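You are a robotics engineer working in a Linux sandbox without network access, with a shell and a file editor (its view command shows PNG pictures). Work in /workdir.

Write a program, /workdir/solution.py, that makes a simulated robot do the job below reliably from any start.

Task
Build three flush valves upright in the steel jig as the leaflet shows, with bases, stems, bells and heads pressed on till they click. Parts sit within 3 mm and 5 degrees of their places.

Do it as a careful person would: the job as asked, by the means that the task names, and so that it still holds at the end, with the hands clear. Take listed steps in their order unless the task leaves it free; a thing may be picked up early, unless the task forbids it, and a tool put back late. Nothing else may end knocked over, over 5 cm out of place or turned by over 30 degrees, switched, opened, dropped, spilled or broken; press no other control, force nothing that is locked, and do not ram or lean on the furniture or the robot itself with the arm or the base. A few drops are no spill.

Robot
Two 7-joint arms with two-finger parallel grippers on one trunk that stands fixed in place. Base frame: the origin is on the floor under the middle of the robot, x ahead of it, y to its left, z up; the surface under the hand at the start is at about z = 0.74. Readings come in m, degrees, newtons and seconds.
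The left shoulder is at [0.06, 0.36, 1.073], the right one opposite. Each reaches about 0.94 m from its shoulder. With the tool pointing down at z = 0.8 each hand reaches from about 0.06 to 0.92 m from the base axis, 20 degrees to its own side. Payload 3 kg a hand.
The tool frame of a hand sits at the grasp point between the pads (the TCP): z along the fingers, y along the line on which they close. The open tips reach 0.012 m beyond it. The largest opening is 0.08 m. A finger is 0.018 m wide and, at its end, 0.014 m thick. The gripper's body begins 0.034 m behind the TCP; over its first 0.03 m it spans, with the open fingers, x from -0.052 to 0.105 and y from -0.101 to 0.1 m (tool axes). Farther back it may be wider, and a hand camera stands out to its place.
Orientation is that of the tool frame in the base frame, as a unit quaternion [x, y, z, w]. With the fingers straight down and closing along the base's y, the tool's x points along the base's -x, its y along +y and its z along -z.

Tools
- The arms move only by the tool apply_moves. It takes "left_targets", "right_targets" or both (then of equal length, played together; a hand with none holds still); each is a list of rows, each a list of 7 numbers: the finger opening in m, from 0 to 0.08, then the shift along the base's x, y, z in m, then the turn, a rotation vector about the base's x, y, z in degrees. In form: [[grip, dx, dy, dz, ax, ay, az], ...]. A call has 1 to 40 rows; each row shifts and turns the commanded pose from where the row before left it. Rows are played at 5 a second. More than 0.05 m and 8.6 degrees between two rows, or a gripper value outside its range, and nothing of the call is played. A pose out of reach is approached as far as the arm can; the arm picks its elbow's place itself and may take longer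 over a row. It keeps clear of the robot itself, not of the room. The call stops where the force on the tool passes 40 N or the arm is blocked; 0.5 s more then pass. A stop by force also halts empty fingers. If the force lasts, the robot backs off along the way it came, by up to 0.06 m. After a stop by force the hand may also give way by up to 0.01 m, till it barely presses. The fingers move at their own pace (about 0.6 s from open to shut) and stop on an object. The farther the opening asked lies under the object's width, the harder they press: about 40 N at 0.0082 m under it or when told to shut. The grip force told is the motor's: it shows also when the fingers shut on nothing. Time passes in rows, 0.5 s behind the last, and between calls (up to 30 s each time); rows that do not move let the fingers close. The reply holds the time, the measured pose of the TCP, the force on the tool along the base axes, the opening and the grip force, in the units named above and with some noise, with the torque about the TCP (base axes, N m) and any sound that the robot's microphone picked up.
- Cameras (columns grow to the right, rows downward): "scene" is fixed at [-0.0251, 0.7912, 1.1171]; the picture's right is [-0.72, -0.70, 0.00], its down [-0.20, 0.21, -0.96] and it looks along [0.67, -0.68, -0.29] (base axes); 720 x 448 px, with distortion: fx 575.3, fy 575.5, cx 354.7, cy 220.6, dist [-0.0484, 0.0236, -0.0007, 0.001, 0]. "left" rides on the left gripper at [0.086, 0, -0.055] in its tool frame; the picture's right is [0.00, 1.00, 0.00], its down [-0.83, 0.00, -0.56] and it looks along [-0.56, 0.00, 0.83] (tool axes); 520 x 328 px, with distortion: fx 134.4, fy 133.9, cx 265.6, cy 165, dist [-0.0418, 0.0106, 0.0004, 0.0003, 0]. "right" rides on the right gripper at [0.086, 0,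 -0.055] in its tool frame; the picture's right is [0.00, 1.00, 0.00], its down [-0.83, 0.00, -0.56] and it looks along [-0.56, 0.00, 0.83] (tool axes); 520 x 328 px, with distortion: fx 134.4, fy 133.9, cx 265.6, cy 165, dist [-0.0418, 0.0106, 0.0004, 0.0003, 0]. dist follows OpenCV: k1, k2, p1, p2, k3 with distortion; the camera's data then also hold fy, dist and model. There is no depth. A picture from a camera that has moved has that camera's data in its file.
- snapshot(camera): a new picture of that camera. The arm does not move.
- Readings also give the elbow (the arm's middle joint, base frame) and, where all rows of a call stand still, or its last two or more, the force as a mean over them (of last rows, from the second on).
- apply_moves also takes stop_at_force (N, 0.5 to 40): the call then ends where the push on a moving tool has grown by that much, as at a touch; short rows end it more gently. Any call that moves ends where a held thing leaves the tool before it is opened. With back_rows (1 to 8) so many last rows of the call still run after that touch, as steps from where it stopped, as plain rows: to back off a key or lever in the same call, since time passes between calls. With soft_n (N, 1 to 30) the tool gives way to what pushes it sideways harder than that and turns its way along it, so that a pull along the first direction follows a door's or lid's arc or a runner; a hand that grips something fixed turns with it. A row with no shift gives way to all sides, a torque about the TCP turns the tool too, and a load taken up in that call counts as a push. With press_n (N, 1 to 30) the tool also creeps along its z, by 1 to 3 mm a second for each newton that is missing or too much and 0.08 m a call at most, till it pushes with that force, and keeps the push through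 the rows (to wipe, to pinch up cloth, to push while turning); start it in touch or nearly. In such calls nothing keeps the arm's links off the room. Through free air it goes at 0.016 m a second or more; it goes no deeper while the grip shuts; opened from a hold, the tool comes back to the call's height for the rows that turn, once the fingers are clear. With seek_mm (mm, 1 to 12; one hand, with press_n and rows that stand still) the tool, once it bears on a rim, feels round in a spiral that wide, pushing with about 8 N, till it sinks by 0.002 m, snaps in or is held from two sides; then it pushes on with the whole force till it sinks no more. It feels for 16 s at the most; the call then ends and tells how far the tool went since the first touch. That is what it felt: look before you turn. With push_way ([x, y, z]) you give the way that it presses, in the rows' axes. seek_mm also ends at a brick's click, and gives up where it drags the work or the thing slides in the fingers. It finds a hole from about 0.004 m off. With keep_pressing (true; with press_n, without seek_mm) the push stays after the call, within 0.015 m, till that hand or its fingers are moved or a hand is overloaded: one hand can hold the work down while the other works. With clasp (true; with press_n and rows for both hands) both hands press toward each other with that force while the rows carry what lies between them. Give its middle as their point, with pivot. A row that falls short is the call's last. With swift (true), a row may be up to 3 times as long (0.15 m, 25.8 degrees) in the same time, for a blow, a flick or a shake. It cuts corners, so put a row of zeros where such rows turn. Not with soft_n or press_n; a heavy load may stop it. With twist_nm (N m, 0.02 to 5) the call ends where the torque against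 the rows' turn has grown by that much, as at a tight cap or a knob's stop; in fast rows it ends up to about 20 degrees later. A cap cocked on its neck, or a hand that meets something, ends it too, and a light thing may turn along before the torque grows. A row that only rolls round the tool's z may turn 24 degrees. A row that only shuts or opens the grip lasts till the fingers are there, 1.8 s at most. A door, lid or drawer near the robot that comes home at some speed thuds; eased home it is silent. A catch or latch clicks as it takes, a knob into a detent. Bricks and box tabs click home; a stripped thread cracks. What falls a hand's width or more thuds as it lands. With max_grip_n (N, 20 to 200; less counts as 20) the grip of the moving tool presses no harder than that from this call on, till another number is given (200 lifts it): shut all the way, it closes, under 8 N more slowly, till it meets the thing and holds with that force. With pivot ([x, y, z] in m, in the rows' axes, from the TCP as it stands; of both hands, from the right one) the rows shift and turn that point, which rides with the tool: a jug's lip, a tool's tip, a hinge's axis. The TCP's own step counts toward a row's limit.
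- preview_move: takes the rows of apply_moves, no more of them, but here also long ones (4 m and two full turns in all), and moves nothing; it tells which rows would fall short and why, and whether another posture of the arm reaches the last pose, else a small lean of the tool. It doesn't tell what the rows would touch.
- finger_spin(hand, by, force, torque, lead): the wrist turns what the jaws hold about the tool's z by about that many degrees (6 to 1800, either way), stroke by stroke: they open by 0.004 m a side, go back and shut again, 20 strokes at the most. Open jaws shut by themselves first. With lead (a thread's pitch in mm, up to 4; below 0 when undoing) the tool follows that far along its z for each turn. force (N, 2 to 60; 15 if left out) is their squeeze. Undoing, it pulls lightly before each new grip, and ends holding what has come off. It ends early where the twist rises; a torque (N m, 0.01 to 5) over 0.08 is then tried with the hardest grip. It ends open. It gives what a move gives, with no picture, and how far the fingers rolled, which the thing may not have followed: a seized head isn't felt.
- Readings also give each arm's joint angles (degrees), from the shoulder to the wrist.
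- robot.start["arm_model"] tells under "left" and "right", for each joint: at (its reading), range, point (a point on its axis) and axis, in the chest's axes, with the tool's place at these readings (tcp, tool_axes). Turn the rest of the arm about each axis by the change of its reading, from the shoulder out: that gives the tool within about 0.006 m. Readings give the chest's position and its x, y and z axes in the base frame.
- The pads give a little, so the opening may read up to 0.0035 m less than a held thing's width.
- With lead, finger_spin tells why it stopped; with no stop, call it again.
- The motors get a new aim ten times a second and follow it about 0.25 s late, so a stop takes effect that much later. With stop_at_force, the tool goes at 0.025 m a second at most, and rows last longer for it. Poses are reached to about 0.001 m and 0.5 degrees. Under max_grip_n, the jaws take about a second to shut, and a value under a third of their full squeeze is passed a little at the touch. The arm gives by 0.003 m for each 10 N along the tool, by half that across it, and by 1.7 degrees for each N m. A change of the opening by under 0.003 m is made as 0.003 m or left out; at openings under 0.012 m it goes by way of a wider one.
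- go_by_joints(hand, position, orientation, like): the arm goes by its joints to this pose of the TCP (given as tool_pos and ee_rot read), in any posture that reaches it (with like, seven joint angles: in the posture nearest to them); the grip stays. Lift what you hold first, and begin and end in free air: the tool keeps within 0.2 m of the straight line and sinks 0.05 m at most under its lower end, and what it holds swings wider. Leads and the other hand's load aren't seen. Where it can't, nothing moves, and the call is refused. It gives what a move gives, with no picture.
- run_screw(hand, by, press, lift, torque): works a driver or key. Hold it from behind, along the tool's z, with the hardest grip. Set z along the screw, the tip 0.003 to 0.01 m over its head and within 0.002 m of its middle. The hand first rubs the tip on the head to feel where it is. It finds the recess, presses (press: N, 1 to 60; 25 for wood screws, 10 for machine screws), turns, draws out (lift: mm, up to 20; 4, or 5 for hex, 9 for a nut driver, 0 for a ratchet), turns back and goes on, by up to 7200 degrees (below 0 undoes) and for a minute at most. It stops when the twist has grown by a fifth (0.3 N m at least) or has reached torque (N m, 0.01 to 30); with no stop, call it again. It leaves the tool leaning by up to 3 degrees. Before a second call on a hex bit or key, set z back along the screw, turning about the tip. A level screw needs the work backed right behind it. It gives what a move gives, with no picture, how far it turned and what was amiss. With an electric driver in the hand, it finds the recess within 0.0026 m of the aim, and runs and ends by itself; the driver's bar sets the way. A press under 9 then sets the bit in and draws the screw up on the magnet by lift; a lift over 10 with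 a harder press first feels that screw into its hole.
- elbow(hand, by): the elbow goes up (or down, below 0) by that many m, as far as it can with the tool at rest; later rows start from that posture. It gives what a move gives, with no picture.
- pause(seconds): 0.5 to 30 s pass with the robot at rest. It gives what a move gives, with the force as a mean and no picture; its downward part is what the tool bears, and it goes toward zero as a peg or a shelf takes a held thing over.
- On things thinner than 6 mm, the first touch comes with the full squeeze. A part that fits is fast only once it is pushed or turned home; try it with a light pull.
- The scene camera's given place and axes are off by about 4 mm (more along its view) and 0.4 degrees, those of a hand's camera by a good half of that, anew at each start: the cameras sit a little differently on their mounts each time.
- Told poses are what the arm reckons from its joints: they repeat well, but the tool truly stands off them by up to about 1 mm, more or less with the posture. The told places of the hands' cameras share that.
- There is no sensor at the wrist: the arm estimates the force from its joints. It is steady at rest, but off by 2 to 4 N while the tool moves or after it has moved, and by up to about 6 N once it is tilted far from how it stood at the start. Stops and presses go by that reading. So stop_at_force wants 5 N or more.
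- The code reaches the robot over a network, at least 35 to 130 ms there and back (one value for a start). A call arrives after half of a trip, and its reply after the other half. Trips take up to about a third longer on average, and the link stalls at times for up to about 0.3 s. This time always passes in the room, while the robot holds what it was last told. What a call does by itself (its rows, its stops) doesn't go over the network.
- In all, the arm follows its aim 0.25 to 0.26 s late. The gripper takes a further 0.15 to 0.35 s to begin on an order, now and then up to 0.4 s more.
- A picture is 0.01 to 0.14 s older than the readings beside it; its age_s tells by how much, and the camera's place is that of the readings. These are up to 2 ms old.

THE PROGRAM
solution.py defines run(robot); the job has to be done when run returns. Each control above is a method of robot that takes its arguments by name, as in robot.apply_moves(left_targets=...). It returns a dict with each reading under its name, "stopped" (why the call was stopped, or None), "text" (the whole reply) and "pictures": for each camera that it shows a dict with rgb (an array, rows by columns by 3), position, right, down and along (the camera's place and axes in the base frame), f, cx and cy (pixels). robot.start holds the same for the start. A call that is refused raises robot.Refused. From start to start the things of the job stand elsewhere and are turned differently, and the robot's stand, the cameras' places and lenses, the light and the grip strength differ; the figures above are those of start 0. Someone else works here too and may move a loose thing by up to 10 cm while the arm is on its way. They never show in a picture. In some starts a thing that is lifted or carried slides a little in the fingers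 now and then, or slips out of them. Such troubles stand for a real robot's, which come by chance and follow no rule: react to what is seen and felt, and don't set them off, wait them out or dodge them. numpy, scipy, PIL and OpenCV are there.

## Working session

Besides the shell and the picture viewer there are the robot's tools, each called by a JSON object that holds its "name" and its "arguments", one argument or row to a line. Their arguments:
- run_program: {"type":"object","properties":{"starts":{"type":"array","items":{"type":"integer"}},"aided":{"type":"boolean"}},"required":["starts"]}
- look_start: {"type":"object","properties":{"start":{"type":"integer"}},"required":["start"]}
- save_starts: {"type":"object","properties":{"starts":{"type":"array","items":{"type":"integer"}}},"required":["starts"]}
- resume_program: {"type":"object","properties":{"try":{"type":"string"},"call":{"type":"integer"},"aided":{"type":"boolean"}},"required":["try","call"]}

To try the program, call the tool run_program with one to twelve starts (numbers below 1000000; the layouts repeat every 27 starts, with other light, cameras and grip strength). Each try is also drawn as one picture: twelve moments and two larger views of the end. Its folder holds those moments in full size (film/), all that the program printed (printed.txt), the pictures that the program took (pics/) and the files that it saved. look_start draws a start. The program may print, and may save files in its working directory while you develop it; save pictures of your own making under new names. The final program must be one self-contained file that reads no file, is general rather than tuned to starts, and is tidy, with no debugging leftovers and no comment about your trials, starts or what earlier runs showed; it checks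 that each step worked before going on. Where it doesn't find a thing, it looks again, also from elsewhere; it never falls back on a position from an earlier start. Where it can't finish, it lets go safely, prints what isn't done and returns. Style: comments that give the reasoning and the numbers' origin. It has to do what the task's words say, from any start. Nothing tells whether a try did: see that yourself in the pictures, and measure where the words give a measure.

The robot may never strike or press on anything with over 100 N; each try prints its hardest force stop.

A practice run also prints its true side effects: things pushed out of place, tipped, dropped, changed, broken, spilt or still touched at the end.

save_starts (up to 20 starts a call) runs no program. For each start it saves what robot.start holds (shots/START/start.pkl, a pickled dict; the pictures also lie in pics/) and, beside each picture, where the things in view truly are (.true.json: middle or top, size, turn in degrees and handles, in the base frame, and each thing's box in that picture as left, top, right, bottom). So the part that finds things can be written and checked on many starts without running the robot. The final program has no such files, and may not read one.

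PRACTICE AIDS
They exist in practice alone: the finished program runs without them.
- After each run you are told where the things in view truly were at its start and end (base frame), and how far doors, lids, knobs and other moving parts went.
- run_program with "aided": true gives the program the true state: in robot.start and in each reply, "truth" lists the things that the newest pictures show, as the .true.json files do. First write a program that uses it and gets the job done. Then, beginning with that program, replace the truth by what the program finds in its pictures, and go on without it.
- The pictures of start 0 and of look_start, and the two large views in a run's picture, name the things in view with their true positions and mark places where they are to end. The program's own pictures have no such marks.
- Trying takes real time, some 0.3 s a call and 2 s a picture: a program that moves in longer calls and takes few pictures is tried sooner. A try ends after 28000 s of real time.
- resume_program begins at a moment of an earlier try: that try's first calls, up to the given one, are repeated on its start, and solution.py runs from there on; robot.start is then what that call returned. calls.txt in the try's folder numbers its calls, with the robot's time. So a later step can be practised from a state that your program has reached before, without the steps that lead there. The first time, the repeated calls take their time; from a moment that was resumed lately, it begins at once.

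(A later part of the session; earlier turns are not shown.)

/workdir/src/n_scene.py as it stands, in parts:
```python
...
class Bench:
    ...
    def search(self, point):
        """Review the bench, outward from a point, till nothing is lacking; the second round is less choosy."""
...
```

View /workdir/v/a.png

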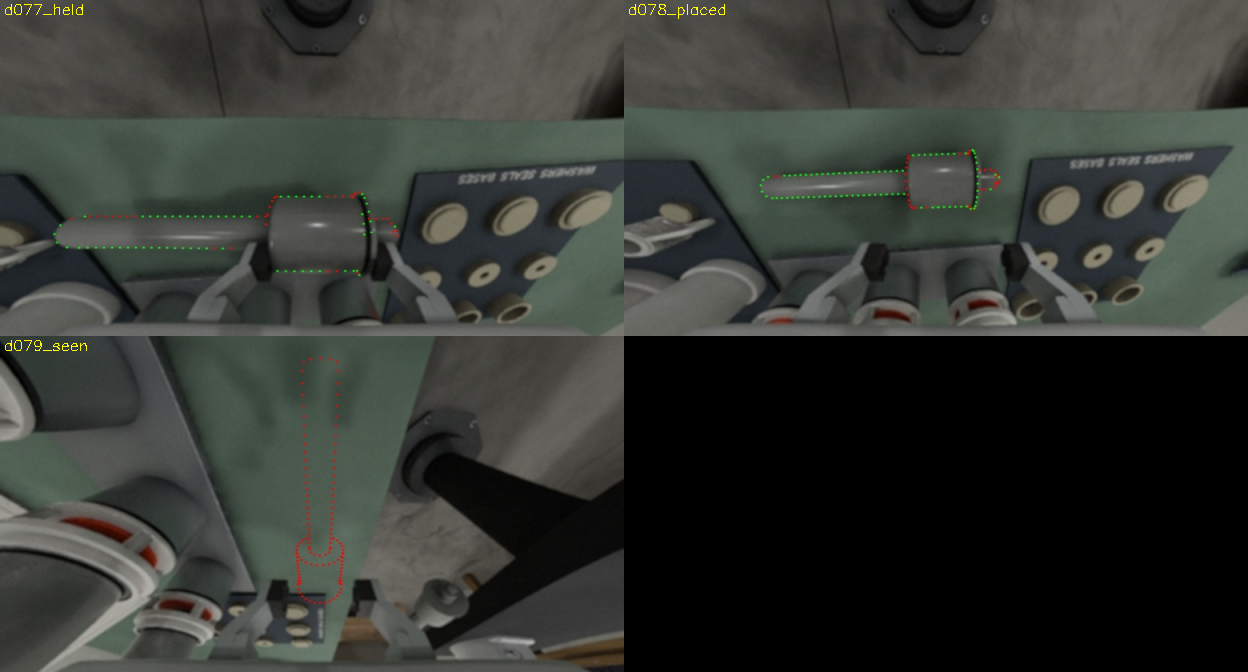

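```bash
cd /workdir && sed -n 90,163p src/d_view.py; for k in washer seal; do echo $k; grep -h "inspect.* $k" runs/0{30,34,36,41}_start*/log.txt | python -c "
import sys,re,numpy as np
R=[]
for l in sys.stdin:
    m=re.search(r'sup ([\d.]+)/\d+ \[([^\]]*)\] tilt ([\d.]+)',l); R.append([float(m[1]),*map(float,m[2].split()),float(m[3])])
R=np.array(R); np.set_printoptions(precision=2,suppress=True); print(len(R)); print(np.percentile(R,[0,5,50,95,100],axis=0)); print(R[(abs(R[:,3])>2.5)|(R[:,4]>0)][:12])"; done
```

```text
    def across(self, q, pixels, tangents):
        """The direction in the picture that crosses each edge."""
        t = unit(self.lens(q + 1e-4 * tangents @ rot(self.pose)) - pixels)
        return np.stack([-t[..., 1], t[..., 0]], -1)

    def edges(self):
        """Edge strength at twice the resolution, as a vector of twice the edge's angle, and third the grain there.

        Projected on an expected direction, such vectors give zero on average for clutter and noise. They are taken
        in linear light, in which the lens has blurred the edges; else dark things would seem thinner than they are."""
        light = ((self.rgb.astype(np.float32) + 4) / 100) ** 2.2
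        light = cv2.GaussianBlur(cv2.resize(light, None, fx=2, fy=2, interpolation=cv2.INTER_CUBIC), (0, 0), 0.9)
        gx, gy = cv2.Sobel(light, -1, 1, 0), cv2.Sobel(light, -1, 0, 1)
        vectors = cv2.GaussianBlur(np.dstack([(gx * gx - gy * gy).sum(2), 2 * (gx * gy).sum(2)]), (0, 0), 0.7)
        size, level = np.sqrt(np.hypot(vectors[..., 0], vectors[..., 1])) + 1e-9, np.maximum(light.mean(2), 0.005) ** 0.77
        return np.dstack([vectors / size[..., None], level * (2 * np.percentile((size / level)[::4, ::4], 30) + 0.1)])

    def rough_edges(self):
        """The same, with all clear edges alike and smeared over a few pixels, for searching."""
        level = self.edges[..., :2] / (3 * self.edges[..., 2] + norm(self.edges[..., :2]))[..., None]
        return cv2.GaussianBlur(cv2.resize(level, None, fx=0.5, fy=0.5, interpolation=cv2.INTER_AREA), (0, 0), 1.5).reshape(-1, 2)

    def inland(self):
        """For each pixel, how far it is from the nearest one that shows bare bench or mat."""
        bare = cv2.medianBlur(((self.hue < np.median(self.mount.bench) + 0.055) & (self.open > 0)).astype(np.uint8), 3)
        _, labels, stats, _ = cv2.connectedComponentsWithStats(bare)
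        bare[stats[labels, cv2.CC_STAT_AREA] < 300] = 0             # glimpses through a bore or a loop
        return cv2.distanceTransform(1 - bare, cv2.DIST_L2, 5).ravel()

    def room(self, points):
        """Radius of the largest ball at each point that would cover no bare bench; infinite where the point isn't shown."""
        q, _, index, shown = self.project(points)
        return np.where(shown, self.inland[index] * q[..., 2] / self.focal[0], np.inf)

    def measure(self, points, tangents, reach):
        """For each model edge: how many pixels off the picture has it, how strong it is, and how a shift would move it."""
        q, pixels, _, shown = self.project(points)
        n = self.across(q, pixels, tangents)
        scale = self.focal[0] / np.maximum(q[:, 2], 0.02)
        width = np.clip(reach * scale, 1.5, 9)
        steps = np.linspace(-1, 1, 19)
        taps = (2 * (pixels[:, None] + (width[:, None] * steps)[..., None] * n[:, None]) + 0.5).astype(np.float32)
        found = cv2.remap(self.edges, taps, None, cv2.INTER_CUBIC)
        response, grain = dot(found[..., :2], doubled(n)[:, None]), np.maximum(found[:, 1:-1, 2], 1e-3)
        before, here, after = response[:, :-2], response[:, 1:-1], response[:, 2:]
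        peaks = np.where((here >= before) & (here > after), np.maximum(here, 0) / grain, 0)
        i, k = np.arange(len(q)), np.argmax(peaks / (peaks + 4) * np.exp(-steps[1:-1] ** 2), 1)
        a, b, c = before[i, k], here[i, k], after[i, k]
        offset = width * (steps[k + 1] + (a - c) / np.minimum(a - 2 * b + c, -1e-9) / 18 * (peaks[i, k] > 0))
        slope = scale[:, None] * np.column_stack([n, -dot(n, q[:, :2]) * scale / self.focal[0]])
        return offset, peaks[i, k] * shown, slope, q, width


def doubled(n):
    return np.stack([n[..., 0] ** 2 - n[..., 1] ** 2, 2 * n[..., 0] * n[..., 1]], -1)


CAMERA = pose([0.086, 0, -0.055], frame([-0.56, 0, 0.83], Y))       # in the tool's frame, from the task
PADS = np.array([[4.5, -42.6, -1], [4.5, 43, -1]]) * MM             # the middles of what it sees of the wide open pads


def fingers(gap):
    """Pad, shank and root of both fingers, as boxes in the tool's frame."""
    g = gap / 2 / MM
    spans = [(9, g, g + 14, -10, 12), (10, g + 4, g + 23, -21, -10), (11, g + 2, g + 27, -37, -21)]
    return [Block((-x, min(s * a, s * b), z0), (x, max(s * a, s * b), z1)) for x, a, b, z0, z1 in spans for s in (-1, 1)]


def hand_shape(gap):
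    """The gripper, as far as it can hide things from the other arm's camera."""
    return Shape("hand", fingers(gap) + [Block((-25, -100, -113), (25, 100, -37))], 50)
washer
75
[[ 0.56 -1.7  -2.5  -1.7   0.  ]
 [ 0.58 -0.86 -0.8  -1.33  0.  ]
 [ 0.67  0.2   0.2   0.    0.  ]
 [ 0.74  1.1   1.4   3.19  5.4 ]
 [ 0.78  1.9   2.2   7.7  11.5 ]]
[[ 0.68 -0.5   1.4   3.    0.  ]
 [ 0.69 -0.7   1.5   3.4   0.  ]
 [ 0.65 -0.7   1.4   2.9   0.  ]
 [ 0.58 -1.2   1.3   0.3   5.2 ]
 [ 0.65  0.2   0.9   1.2   5.  ]
 [ 0.64  0.4   0.8   3.1   0.  ]
 [ 0.64  0.1   1.2   1.1   5.4 ]
 [ 0.73  0.5  -0.3   1.3   5.8 ]
 [ 0.69 -0.7  -0.8   2.2   5.4 ]
 [ 0.68 -0.8  -0.1   1.6   6.  ]
 [ 0.68 -0.2   1.3   3.9   0.  ]
 [ 0.59 -0.5   0.1   7.7  11.5 ]]
seal
63
[[ 0.55 -2.3  -2.3  -0.7   0.  ]
 [ 0.58 -0.89 -1.   -0.39  0.  ]
 [ 0.68  0.3   0.    0.4   0.  ]
 [ 0.76  1.79  1.2   1.96  6.65]
 [ 0.78  2.6   1.9   3.    9.8 ]]
[[ 0.56 -0.8   0.4   2.8   9.8 ]
 [ 0.59 -0.9  -0.1   3.    6.2 ]
 [ 0.6   0.3   1.3  -0.4   5.7 ]
 [ 0.62  0.5  -0.2   2.    6.9 ]
 [ 0.55  1.2  -0.3  -0.2   5.8 ]
 [ 0.6   0.8  -0.1   2.6   8.6 ]
 [ 0.65  0.2   0.1   0.8   6.7 ]]
```

```bash
cd /workdir && ls && wc -l src/*
```

```text
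__pycache__
build.py
corr0_left.npy
data.py
dev.py
devtail.py
dm.py
ed.py
errs.py
exp_head.py
geo.py
lab.py
lt.py
lt2.py
m1.py
mont.py
names.py
ortho.py
pics
rect.py
refine.py
refine2.py
runs
shots
solution.py
src
start0
t1.py
t10.py
t11.py
t12.py
t13.py
t14.py
t15.py
t16.py
t17.py
t2.py
t20.py
t21.py
t22.py
t23.py
t24.py
t25.py
t26.py
t27.py
t28.py
t29.py
t3.py
t30.py
t31.py
t32.py
t33.py
t34.py
t35.py
t36.py
t37.py
t38.py
t39.py
t4.py
t40.py
t41.py
t42.py
t43.py
t5.py
t6.py
t7.py
t8.py
t9.py
tol.py
tr.sh
v
vis0.py
   100 src/a_base.py
   166 src/b_shape.py
    58 src/c_parts.py
   163 src/d_view.py
    92 src/e_fit.py
   182 src/f_find.py
    98 src/g_grasp.py
    83 src/k_chain.py
   287 src/l_plan.py
   148 src/m_arm.py
   233 src/n_scene.py
   429 src/p_job.py
  2039 total
```

```bash
cd /workdir && cat src/p_job.py
```

```text
# ---------------------------------------------------------------- the job

RETRIES = np.array([0 * X, 0 * X, X, -X, Y, -Y]) * 2.5 * MM     # sideways offsets for a part that won't go in


class Job:
    """Takes the parts to their seats, checks each step, and recovers from what goes wrong."""

    def __init__(self, robot):
        self.bench = Bench(robot)
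        self.world, self.arm = self.bench.world, self.bench.arms[0]
        self.heading = None                     # the hold that the hand is on its way to
        self.remarks = []

    # ------------------------------------------------------------ taking

    def approach(self, hold):
        """Bring the open hand to where its straight way to a hold begins."""
        self.arm, self.heading = hold.arm, hold
        self.bench.use(hold.arm)
        hold.arm.fingers(hold.opening)
        hold.arm.travel(self.world, hold.empty.q, hold.empty.poses[-1])

    def home_in(self, part, hold):
        """Come near a part, looking at it on the way. Returns the tool pose that suits where it really lies."""
        arm, kind, known = self.arm, part.shape, self.world.without(part).things
        planned, views, stops, motion = Thing(kind, part.pose), [], hold.empty.poses[::-1], np.eye(4)
        for T in stops + [shifted(hold.pose, 0.04 * unit(pos(stops[-1]) - pos(hold.pose)))]:
            if views and arm.feel(motion @ T, 14, 0.012):
                raise Trouble(f"the hand met something on the way to the {kind.name}")
            views.append(arm.look())
            seen = level(refind(planned, views, known, at_rest(planned)))
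            latest, count = support(seen, visible_edges(seen, views[-1:], known))
            note("seen", self, seen, views, planned.pose, latest, count)
            if seen.seen > 25:
                part.pose = pose(pos(seen.pose), frame(axis(seen.pose), axis(planned.pose, 0))) if kind.round else seen.pose
            motion = part.pose @ inv(planned.pose)
            astray = norm(pos(motion @ hold.pose) - pos(hold.pose)) > 0.007 or norm(rotvec(rot(motion))) > np.radians(12)
            if count > 25 and (latest < 0.25 or seen.support < (0.45 if astray else 0.3) or not colour_suits(seen, views[-1:])):
                self.refute(part, "is not where it was")
            if astray:
                self.heading = None
                raise Hindrance(f"the {kind.name} lies otherwise than planned for")
        return motion @ hold.pose

    def close_on(self, part, hold, T):
        """Feel the way to the tool pose T and grip. Tells whether the part is between the fingers."""
        arm = self.arm
        if part.shape is BASE and angle(axis(T), -axis(part.pose)) < 5:
            # The ring is only 8 mm high. The tips feel for the flange below it, and stay just clear: they lengthen as they shut.
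            arm.feel(shifted(T, -0.003 * axis(T)), 7)
            arm.fingers(hold.width + 0.005)
            arm.feel(shifted(T, 0.005 * axis(T)), 6, 0.002)
            T = shifted(T, np.clip(dot(pos(arm.pose) - pos(T), axis(T)) - 1.2 * MM, -1.5 * MM, 3 * MM) * axis(T))
        touched = arm.feel(T, 7)
        if norm(pos(arm.pose) - pos(T)) > 0.004:
            touched = arm.feel(T, 10)
        if norm(pos(arm.pose) - pos(T)) > 0.004:
            raise Trouble(f"the fingers met something on the way to the {part.shape.name}")
        if not touched:
            arm.settle(T)
        for _ in range(3):
            arm.fingers(hold.width - SEATS[part.shape].squeeze)
            arm.rows(np.zeros((2, 6)))
            note("grip", arm, part, T)
            excess = arm.gap - hold.width + MM                  # the pads give by about 1 mm
            if -0.004 < excess < 0.003 and arm.squeeze > 2:
                return True
            arm.fingers(hold.opening)
            if excess < 0:
                break
            arm.rows([np.r_[1.5 * MM * (axis(part.pose) if part.shape is BASE else Z), 0, 0, 0]])      # a tip has caught a flange or a holder
        return False

    def refute(self, part, reason):
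        self.bench.remove(part)
        self.bench.refuted.append(part)
        raise Trouble(f"the {part.shape.name} {reason}")

    def wedged(self, part):
        """Whether the gripped part goes through the tray's wall and bears the tray with it. A part weighs under 1 N.

        The trial lift ends with a step down, as the grip did, since the force reading depends on the last move."""
        arm, spine = self.arm, carry(part.pose, np.linspace(0 * Z, part.shape.high[2] * Z, 120))
        if not any(thing.shape is TRAY and thing.distance(spine).min() < MM for thing in self.world.things):
            return False
        rest, T = arm.force[2], arm.pose
        for height in (0.02, 0.015):
            arm.line(shifted(T, height * Z), 0.005)
        weight = rest - arm.force[2]
        arm.line(T, 0.005)
        note("weight", weight)
        return weight > 2

    def take(self, part, hold):
        """Grip a part and lift it into free air."""
        self.approach(hold)
        if not self.close_on(part, hold, self.home_in(part, hold)):
            self.refute(part, "did not come between the fingers")
        arm, shift, self.heading = self.arm, pos(self.arm.pose) - pos(hold.pose), None
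        if self.wedged(part):
            self.bench.loose.remove(part)       # from now on just a thing to keep clear of
            self.remarks.append(f"A {part.shape.name} is wedged in the tray's wall, and was left there.")
            self.let_go(hold.opening)
            raise Hindrance(f"the {part.shape.name} does not come free")
        self.bench.remove(part)
        arm.held = SimpleNamespace(shape=part.shape, pose=inv(arm.pose) @ part.pose, width=arm.gap, opening=hold.opening)
        turned = rot(arm.pose)
        for T in hold.lifting.poses:
            arm.line(pose(pos(T) + shift, turned), 0.012)

    def measure(self):
        """See how the part sits in the fingers, also with the other arm if that is watching. Returns the pictures."""
        arm = self.arm
        views = [arm.look()] + [other.look() for other in self.bench.arms if other is not arm and not other.parked]
        known, doubt = self.world.things + [arm.hand], in_hand(arm.part, arm.pose)
        part = refind(arm.part, views, known, doubt)
        for wider in (3, 8):                    # it may have swung far round
            if part.support < 0.3 and (other := refind(arm.part, views, known, doubt / wider ** 2)).support > part.support + 0.15:
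                part = other
        note("held", arm, part, views)
        arm.held.pose = inv(arm.pose) @ part.pose
        return views

    # ------------------------------------------------------------ putting

    def bring(self, place, watched=False):
        """Carry the part to above its place; if it has slid in the fingers, by a way that suits that."""
        arm, goal, arrived = self.arm, place.part.pose, False
        for _ in range(6):
            self.measure()
            if apart(arm.held.shape, arm.held.pose, place.grip) > 0.008:
                self.bench.use(arm)
                place, arrived = self.bench.planner().place_held(arm, [goal]), False
                if place is None:
                    break
            if arrived:
                arm.line(shifted(self.aim(goal), self.height_over(goal) * Z), 0.01)
                return
            self.heading, arrived = place, True
            arm.travel(self.world, place.lowering.q, place.lowering.poses[-1])
            if watched:
                self.bench.post(arm, goal)
        raise Hindrance(f"the {arm.held.shape.name} has slid too far in the fingers")

    def aim(self, goal):
        """The tool pose that brings the held part to the goal; a round part keeps its spin."""
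        held = self.arm.held
        if held.shape.round:
            goal = pose(pos(goal), frame(axis(goal), axis(self.arm.part.pose, 0)))
        return goal @ inv(held.pose)

    def height_over(self, goal):
        return pos(self.arm.part.pose)[2] - pos(goal)[2]

    def sight(self, socket):
        """The held part's seat as the pictures show it beside the part, so that the arm's and the cameras' errors cancel."""
        views = self.measure()
        arm, part = self.arm, self.arm.part
        seat, under = self.bench.seat(part.shape, socket), self.bench.under(part.shape, socket)
        seen, lean = Thing(under.shape, under.pose), 0.5 if under.shape is STEM else 0.01       # a stem stands loose in its base
        for view in views[1:]:
            view.mount = view.mount.loosened()
        fit([part, seen], views, self.world.without(under).things + [part, seen, arm.hand], (4, 3, 2, 2),
            [in_hand(part, arm.pose), doubt_of((1.2, 1.2, 0.1), (lean, lean, 0.01))], [view.mount for view in views[1:]])
        mouth = pos(seat) + SEATS[part.shape].entry * Z
        shift = carry(seen.pose @ inv(under.pose), mouth[None])[0] - mouth
        note("sight", arm, seen, part, views, shift)
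        arm.held.pose = inv(arm.pose) @ part.pose
        return shifted(seat, shift * (seen.support > 0.25))

    def descend(self, goal, enough):
        """Down by feel till the part is within `enough` of the goal's height, or blocked. Tells which."""
        arm = self.arm
        for _ in range(6):
            before = self.height_over(goal)
            arm.feel(shifted(arm.pose, -(before + 0.006) * Z), 8, 0.005 if before > 0.04 else 0.002)
            note("touch", arm, goal)
            if self.height_over(goal) < enough:
                return True
            if self.height_over(goal) > before - MM:
                break
        return False

    def press(self, seat, clicks):
        """Push harder and harder till it clicks. The fits take up to 25 N, the reading is off by up to 6 N,
        and the arm gives by up to 0.8 mm a newton."""
        arm, rest = self.arm, self.arm.force[2]
        for newtons in (27, 33, 36):
            if arm.clicks > clicks:
                break
            arm.line(shifted(arm.pose, -(self.height_over(seat) + 0.028) * Z), 0.0012,
                     stop_at_force=float(np.clip(newtons - arm.force[2], 10, 39)), may_stop=True)
            note("press", arm, seat)
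            for _ in range(4):
                if (push := arm.force[2] - rest) > 4:
                    arm.rows([[0, 0, push * 0.4 * MM, 0, 0, 0]])
        if arm.clicks > clicks and self.height_over(seat) > 0.004:      # the robot has backed off, and lifted the valve
            self.descend(seat, 0.004)

    def insert(self, socket):
        """Lower the held part into its seat, and press it till it clicks if it is one that does."""
        arm, kind = self.arm, self.arm.held.shape
        spec, seat, clicks = SEATS[kind], self.bench.seat(kind, socket), arm.clicks
        height = spec.entry + 0.005
        arm.line(shifted(self.aim(seat), height * Z), 0.01)
        for attempt, offset in enumerate(RETRIES):
            if attempt == 1 and kind is not STEM:
                self.bench.post(arm, seat)
            seat = self.sight(socket)
            above = shifted(self.aim(seat), offset + height * Z)
            if angle(axis(above), axis(arm.pose)) > 0.4 or angle(axis(above, 0), axis(arm.pose, 0)) > 0.4 or norm(pos(above) - pos(arm.pose)) > 0.002:
                arm.feel(above, 15)
            arm.settle(above, pos(arm.held.pose))
            note("above", arm, seat)
            if self.descend(seat, spec.drop + spec.fit + 0.002):
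                if not spec.fit:
                    return
                self.press(seat, clicks)
            if arm.clicks > clicks:
                return
            height = self.height_over(seat) + 0.008
            arm.line(shifted(arm.pose, 0.008 * Z), 0.003)
        if kind is HEAD and arm.gap > 0.05:     # it was taken lying on its side, and its ends have been mistaken
            arm.held.pose = arm.held.pose @ TURNED_OVER
        raise Trouble(f"the {kind.name} does not go home")

    def withdraw(self, *things, over=TABLE):
        """Back the hand out into free air, past these things too."""
        arm = self.arm
        load = moved(arm.held.pose, arm.held.shape.skin) if arm.held else None
        leads = [[0.02 * Z], [0.03 * unit(Z - axis(arm.pose))]] if arm.held else empty_leads(arm.pose)
        way = way_out(arm, self.world.including(*things), arm.pose, arm.q, arm.gap, leads, load, True, over)
        if way is None:
            arm.feel(shifted(arm.pose, 0.06 * unit(Z - axis(arm.pose) * (not arm.held))), 15)
        for T in way.poses if way else ():
            arm.line(T, 0.012)

    def let_go(self, opening):
        """Open the fingers and back out."""
        parts, self.arm.held, self.heading = [self.arm.part] if self.arm.held else [], None, None
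        self.arm.fingers(opening)
        with contextlib.suppress(Hindrance):
            self.bench.use(self.arm)
        self.withdraw(*parts)

    def set_down(self, place):
        """Put the held part on the bench, and see where it comes to rest."""
        arm, goal = self.arm, place.part.pose
        self.bring(place)
        arm.line(shifted(self.aim(goal), 0.012 * Z), 0.01)
        self.descend(goal, 0.004)
        part = Thing(arm.held.shape, shifted(arm.part.pose, -self.height_over(goal) * Z))
        held, release = arm.held, arm.pose
        self.let_go(held.opening)
        for _ in range(5):
            views = [arm.look()]
            seen = level(refind(level(part), views, self.world.things, at_rest(part)))
            note("placed", arm, seen, views, part.pose)
            if self.clings(held, views, seen.support):          # hung just over the bench, it is drawn off by its own weight
                arm.feel(shifted(release, 0.004 * Z))
                arm.call(arm.robot.pause, seconds=30)
                self.withdraw(part)
            elif seen.support > 0.35 and colour_suits(seen, views):
                return self.bench.add(seen)
            else:
                break
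        raise Trouble(f"the {part.shape.name} is not where it was put")

    def clings(self, held, views, rival):
        """Whether a part that was let go shows on one of the open fingers, and more clearly than where it was put."""
        arm = self.arm
        parts = [Thing(held.shape, shifted(arm.pose @ held.pose, side * (arm.gap - held.width) / 2 * axis(arm.pose, 1))) for side in (-1, 1)]
        return any(refind(part, views, self.world.things, in_hand(part, arm.pose)).support > max(0.4, rival + 0.15) for part in parts)

    def fix(self, place, socket):
        """Seat the held part and let go. A click shows that it is home; a ring is looked at."""
        kind, opening = self.arm.held.shape, self.arm.held.opening
        self.bring(place, kind is STEM)         # a stem's pin has the least play, and is far from the fingers
        clicks = self.arm.clicks
        try:
            self.insert(socket)
        except Trouble:
            if not SEATS[kind].fit or self.arm.clicks == clicks:        # what has clicked must never be lifted again
                raise
        if SEATS[kind].fit:
            self.bench.install(kind, socket)
        self.let_go(opening)
        if not SEATS[kind].fit:
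            self.bench.inspect(kind, socket)
        if (kind, socket) not in self.bench.built:
            raise (Trouble if kind in self.bench.lacking() else Hindrance)(f"the {kind.name} has missed its seat")

    def turn_head(self, head, degrees):
        """Turn a head that is already on, by its sleeve."""
        world = self.bench.planner().world.without(head)
        options = sorted((hold for arm in self.bench.arms for hold in holds(arm, world, HEAD, head.pose)), key=lambda hold: hold.cost)
        hold = next((hold for hold in options if hold.empty), None)
        if hold:
            self.approach(hold)
            for T in hold.empty.poses[-2::-1]:
                hold.arm.line(T, 0.012)
            if self.close_on(head, hold, hold.pose):
                hold.arm.line(about(pos(head.pose), pose(0 * Z, turn(Z, degrees))) @ hold.arm.pose)
            self.let_go(hold.opening)

    def true_up(self, socket):
        """Look at a finished valve. Its head shows whether it stands right; a loop that points astray is turned."""
        head, seat = self.bench.built[HEAD, socket], self.bench.seat(HEAD, socket)
        for last in (False, False, True):
            views = self.bench.look_around(pos(seat) + 0.02 * axis(seat, 0), -0.03, 1.1)
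            seen = refind(Thing(HEAD, seat), views, self.world.without(head).things, doubt_of((2, 2, 1), (1, 1, 10), lever=pos(seat) - head.middle))
            astray = np.degrees(rotvec(rot(seen.pose) @ rot(seat).T)[2])
            note("head", seen, views, seat)
            if seen.support < 0.3 or abs(astray) < 2.5 or last:
                break
            head.pose = seen.pose
            self.turn_head(head, -astray)
        if seen.support < 0.3 or abs(astray) > 5 or norm(pos(seen.pose) - pos(seat)) > 0.004:
            self.remarks.append(f"Valve {SOCKETS.index(socket) + 1} from the left does not look right.")

    # ------------------------------------------------------------ the order of work

    def advance(self, kind, socket):
        """Make one move towards seating a part of this kind. False if there is none to make."""
        bench, seat = self.bench, self.bench.seat(kind, socket)
        for part in bench.lying_at(seat):
            if part.shape is kind and not SEATS[kind].fit:      # a ring may have fallen home by itself
                bench.remove(part)
                bench.inspect(kind, socket)
        if (kind, socket) in bench.built:
            return True
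        parts = bench.lying_at(seat) or [part for part in bench.loose if part.shape is kind]
        if parts and parts[0].shape is not kind:
            move, arrives = bench.planner().aside(parts[0]), False
        else:
            move, arrives = bench.planner().towards(parts, shifted(seat, SEATS[kind].drop * Z))
        note("plan", move, arrives)
        if move:
            self.take(move.part, move.pick)
            if arrives:
                self.fix(move.place, socket)
            else:
                self.set_down(move.place)
        return bool(move)

    def recover(self, look):
        """Free the hand, and look at the place again if something may have moved."""
        arm, point = self.arm, pos(self.arm.pose)
        if self.heading:
            self.world.shunned.append(self.heading.pose)
        self.heading = None
        with contextlib.suppress(Hindrance):
            self.bench.use(arm)
        if arm.held:
            self.withdraw()
            self.bench.use(arm)
            self.measure()
            planner = self.bench.planner()
            place = planner.place_held(arm, free_places(arm.held.shape, planner.world, planner.spots, arm))
            if place is None:
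                raise Trouble(f"there is no place to put the {arm.held.shape.name} down")
            self.set_down(place)
        elif arm.grip < arm.gap + 0.004:
            arm.fingers(arm.gap + 0.012)
        self.withdraw(over=0.98 if look else TABLE)
        if look:
            self.bench.search(point)

    def attempt(self, step):
        """Do a step, and clear up after it if it fails. Returns what the step does, or None."""
        try:
            return step()
        except Trouble as trouble:
            print(f"Not this time: {trouble}.")
            note("trouble", self, trouble)
            look = not isinstance(trouble, Hindrance)
        for _ in range(3):
            try:
                return self.recover(look)
            except Trouble as trouble:
                print(f"While clearing up: {trouble}.")
                note("trouble", self, trouble)
                look = True
        raise Trouble("the hand can't be freed")

    def build(self):
        """The leaflet's steps in their order: three washers, three bases, three seals, three stems, three bells, three heads."""
        bench = self.bench
        for kind in KINDS:
            effort = dict.fromkeys(bench.open_sockets(kind), 0)         # moves spent on each socket; one is the rule
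            while sockets := [socket for socket in bench.open_sockets(kind) if effort[socket] < 12]:
                if bench.lacking().keys() - bench.lost:
                    self.attempt(functools.partial(bench.search, pos(bench.jig.pose)))
                socket = min(sockets, key=lambda socket: effort[socket] // 6)
                stuck = self.attempt(functools.partial(self.advance, kind, socket)) is False
                effort[socket] += 6 if stuck else 1
                if stuck:
                    self.world.shunned.clear()
                    for part in [part for part in bench.loose if part.shape is kind]:
                        self.attempt(functools.partial(bench.review, part.middle))
        for socket in SOCKETS:
            if (HEAD, socket) in bench.built:
                self.attempt(functools.partial(self.true_up, socket))

    def finish(self):
        """Leave the hands empty and clear, and say what is not done."""
        with contextlib.suppress(Trouble):
            if self.arm.held:
                self.arm.feel(shifted(self.arm.pose, (TABLE - pos(self.arm.pose)[2]) * Z), 6)
                self.let_go(self.arm.held.opening)
        for arm in self.bench.arms:
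            with contextlib.suppress(Trouble):
                self.bench.use(arm)
        for number, socket in enumerate(SOCKETS, 1):
            if undone := [kind.name for kind in KINDS if (kind, socket) not in self.bench.built]:
                self.remarks.append(f"Valve {number} from the left lacks its {', '.join(undone)}.")
        print("\n".join(self.remarks) or "All three valves are built.")


def run(robot):
    job = Job(robot)
    try:
        job.bench.survey()
        note("survey", job.bench)
        job.build()
    except Trouble as trouble:
        print(f"Giving up: {trouble}.")
    job.finish()
```

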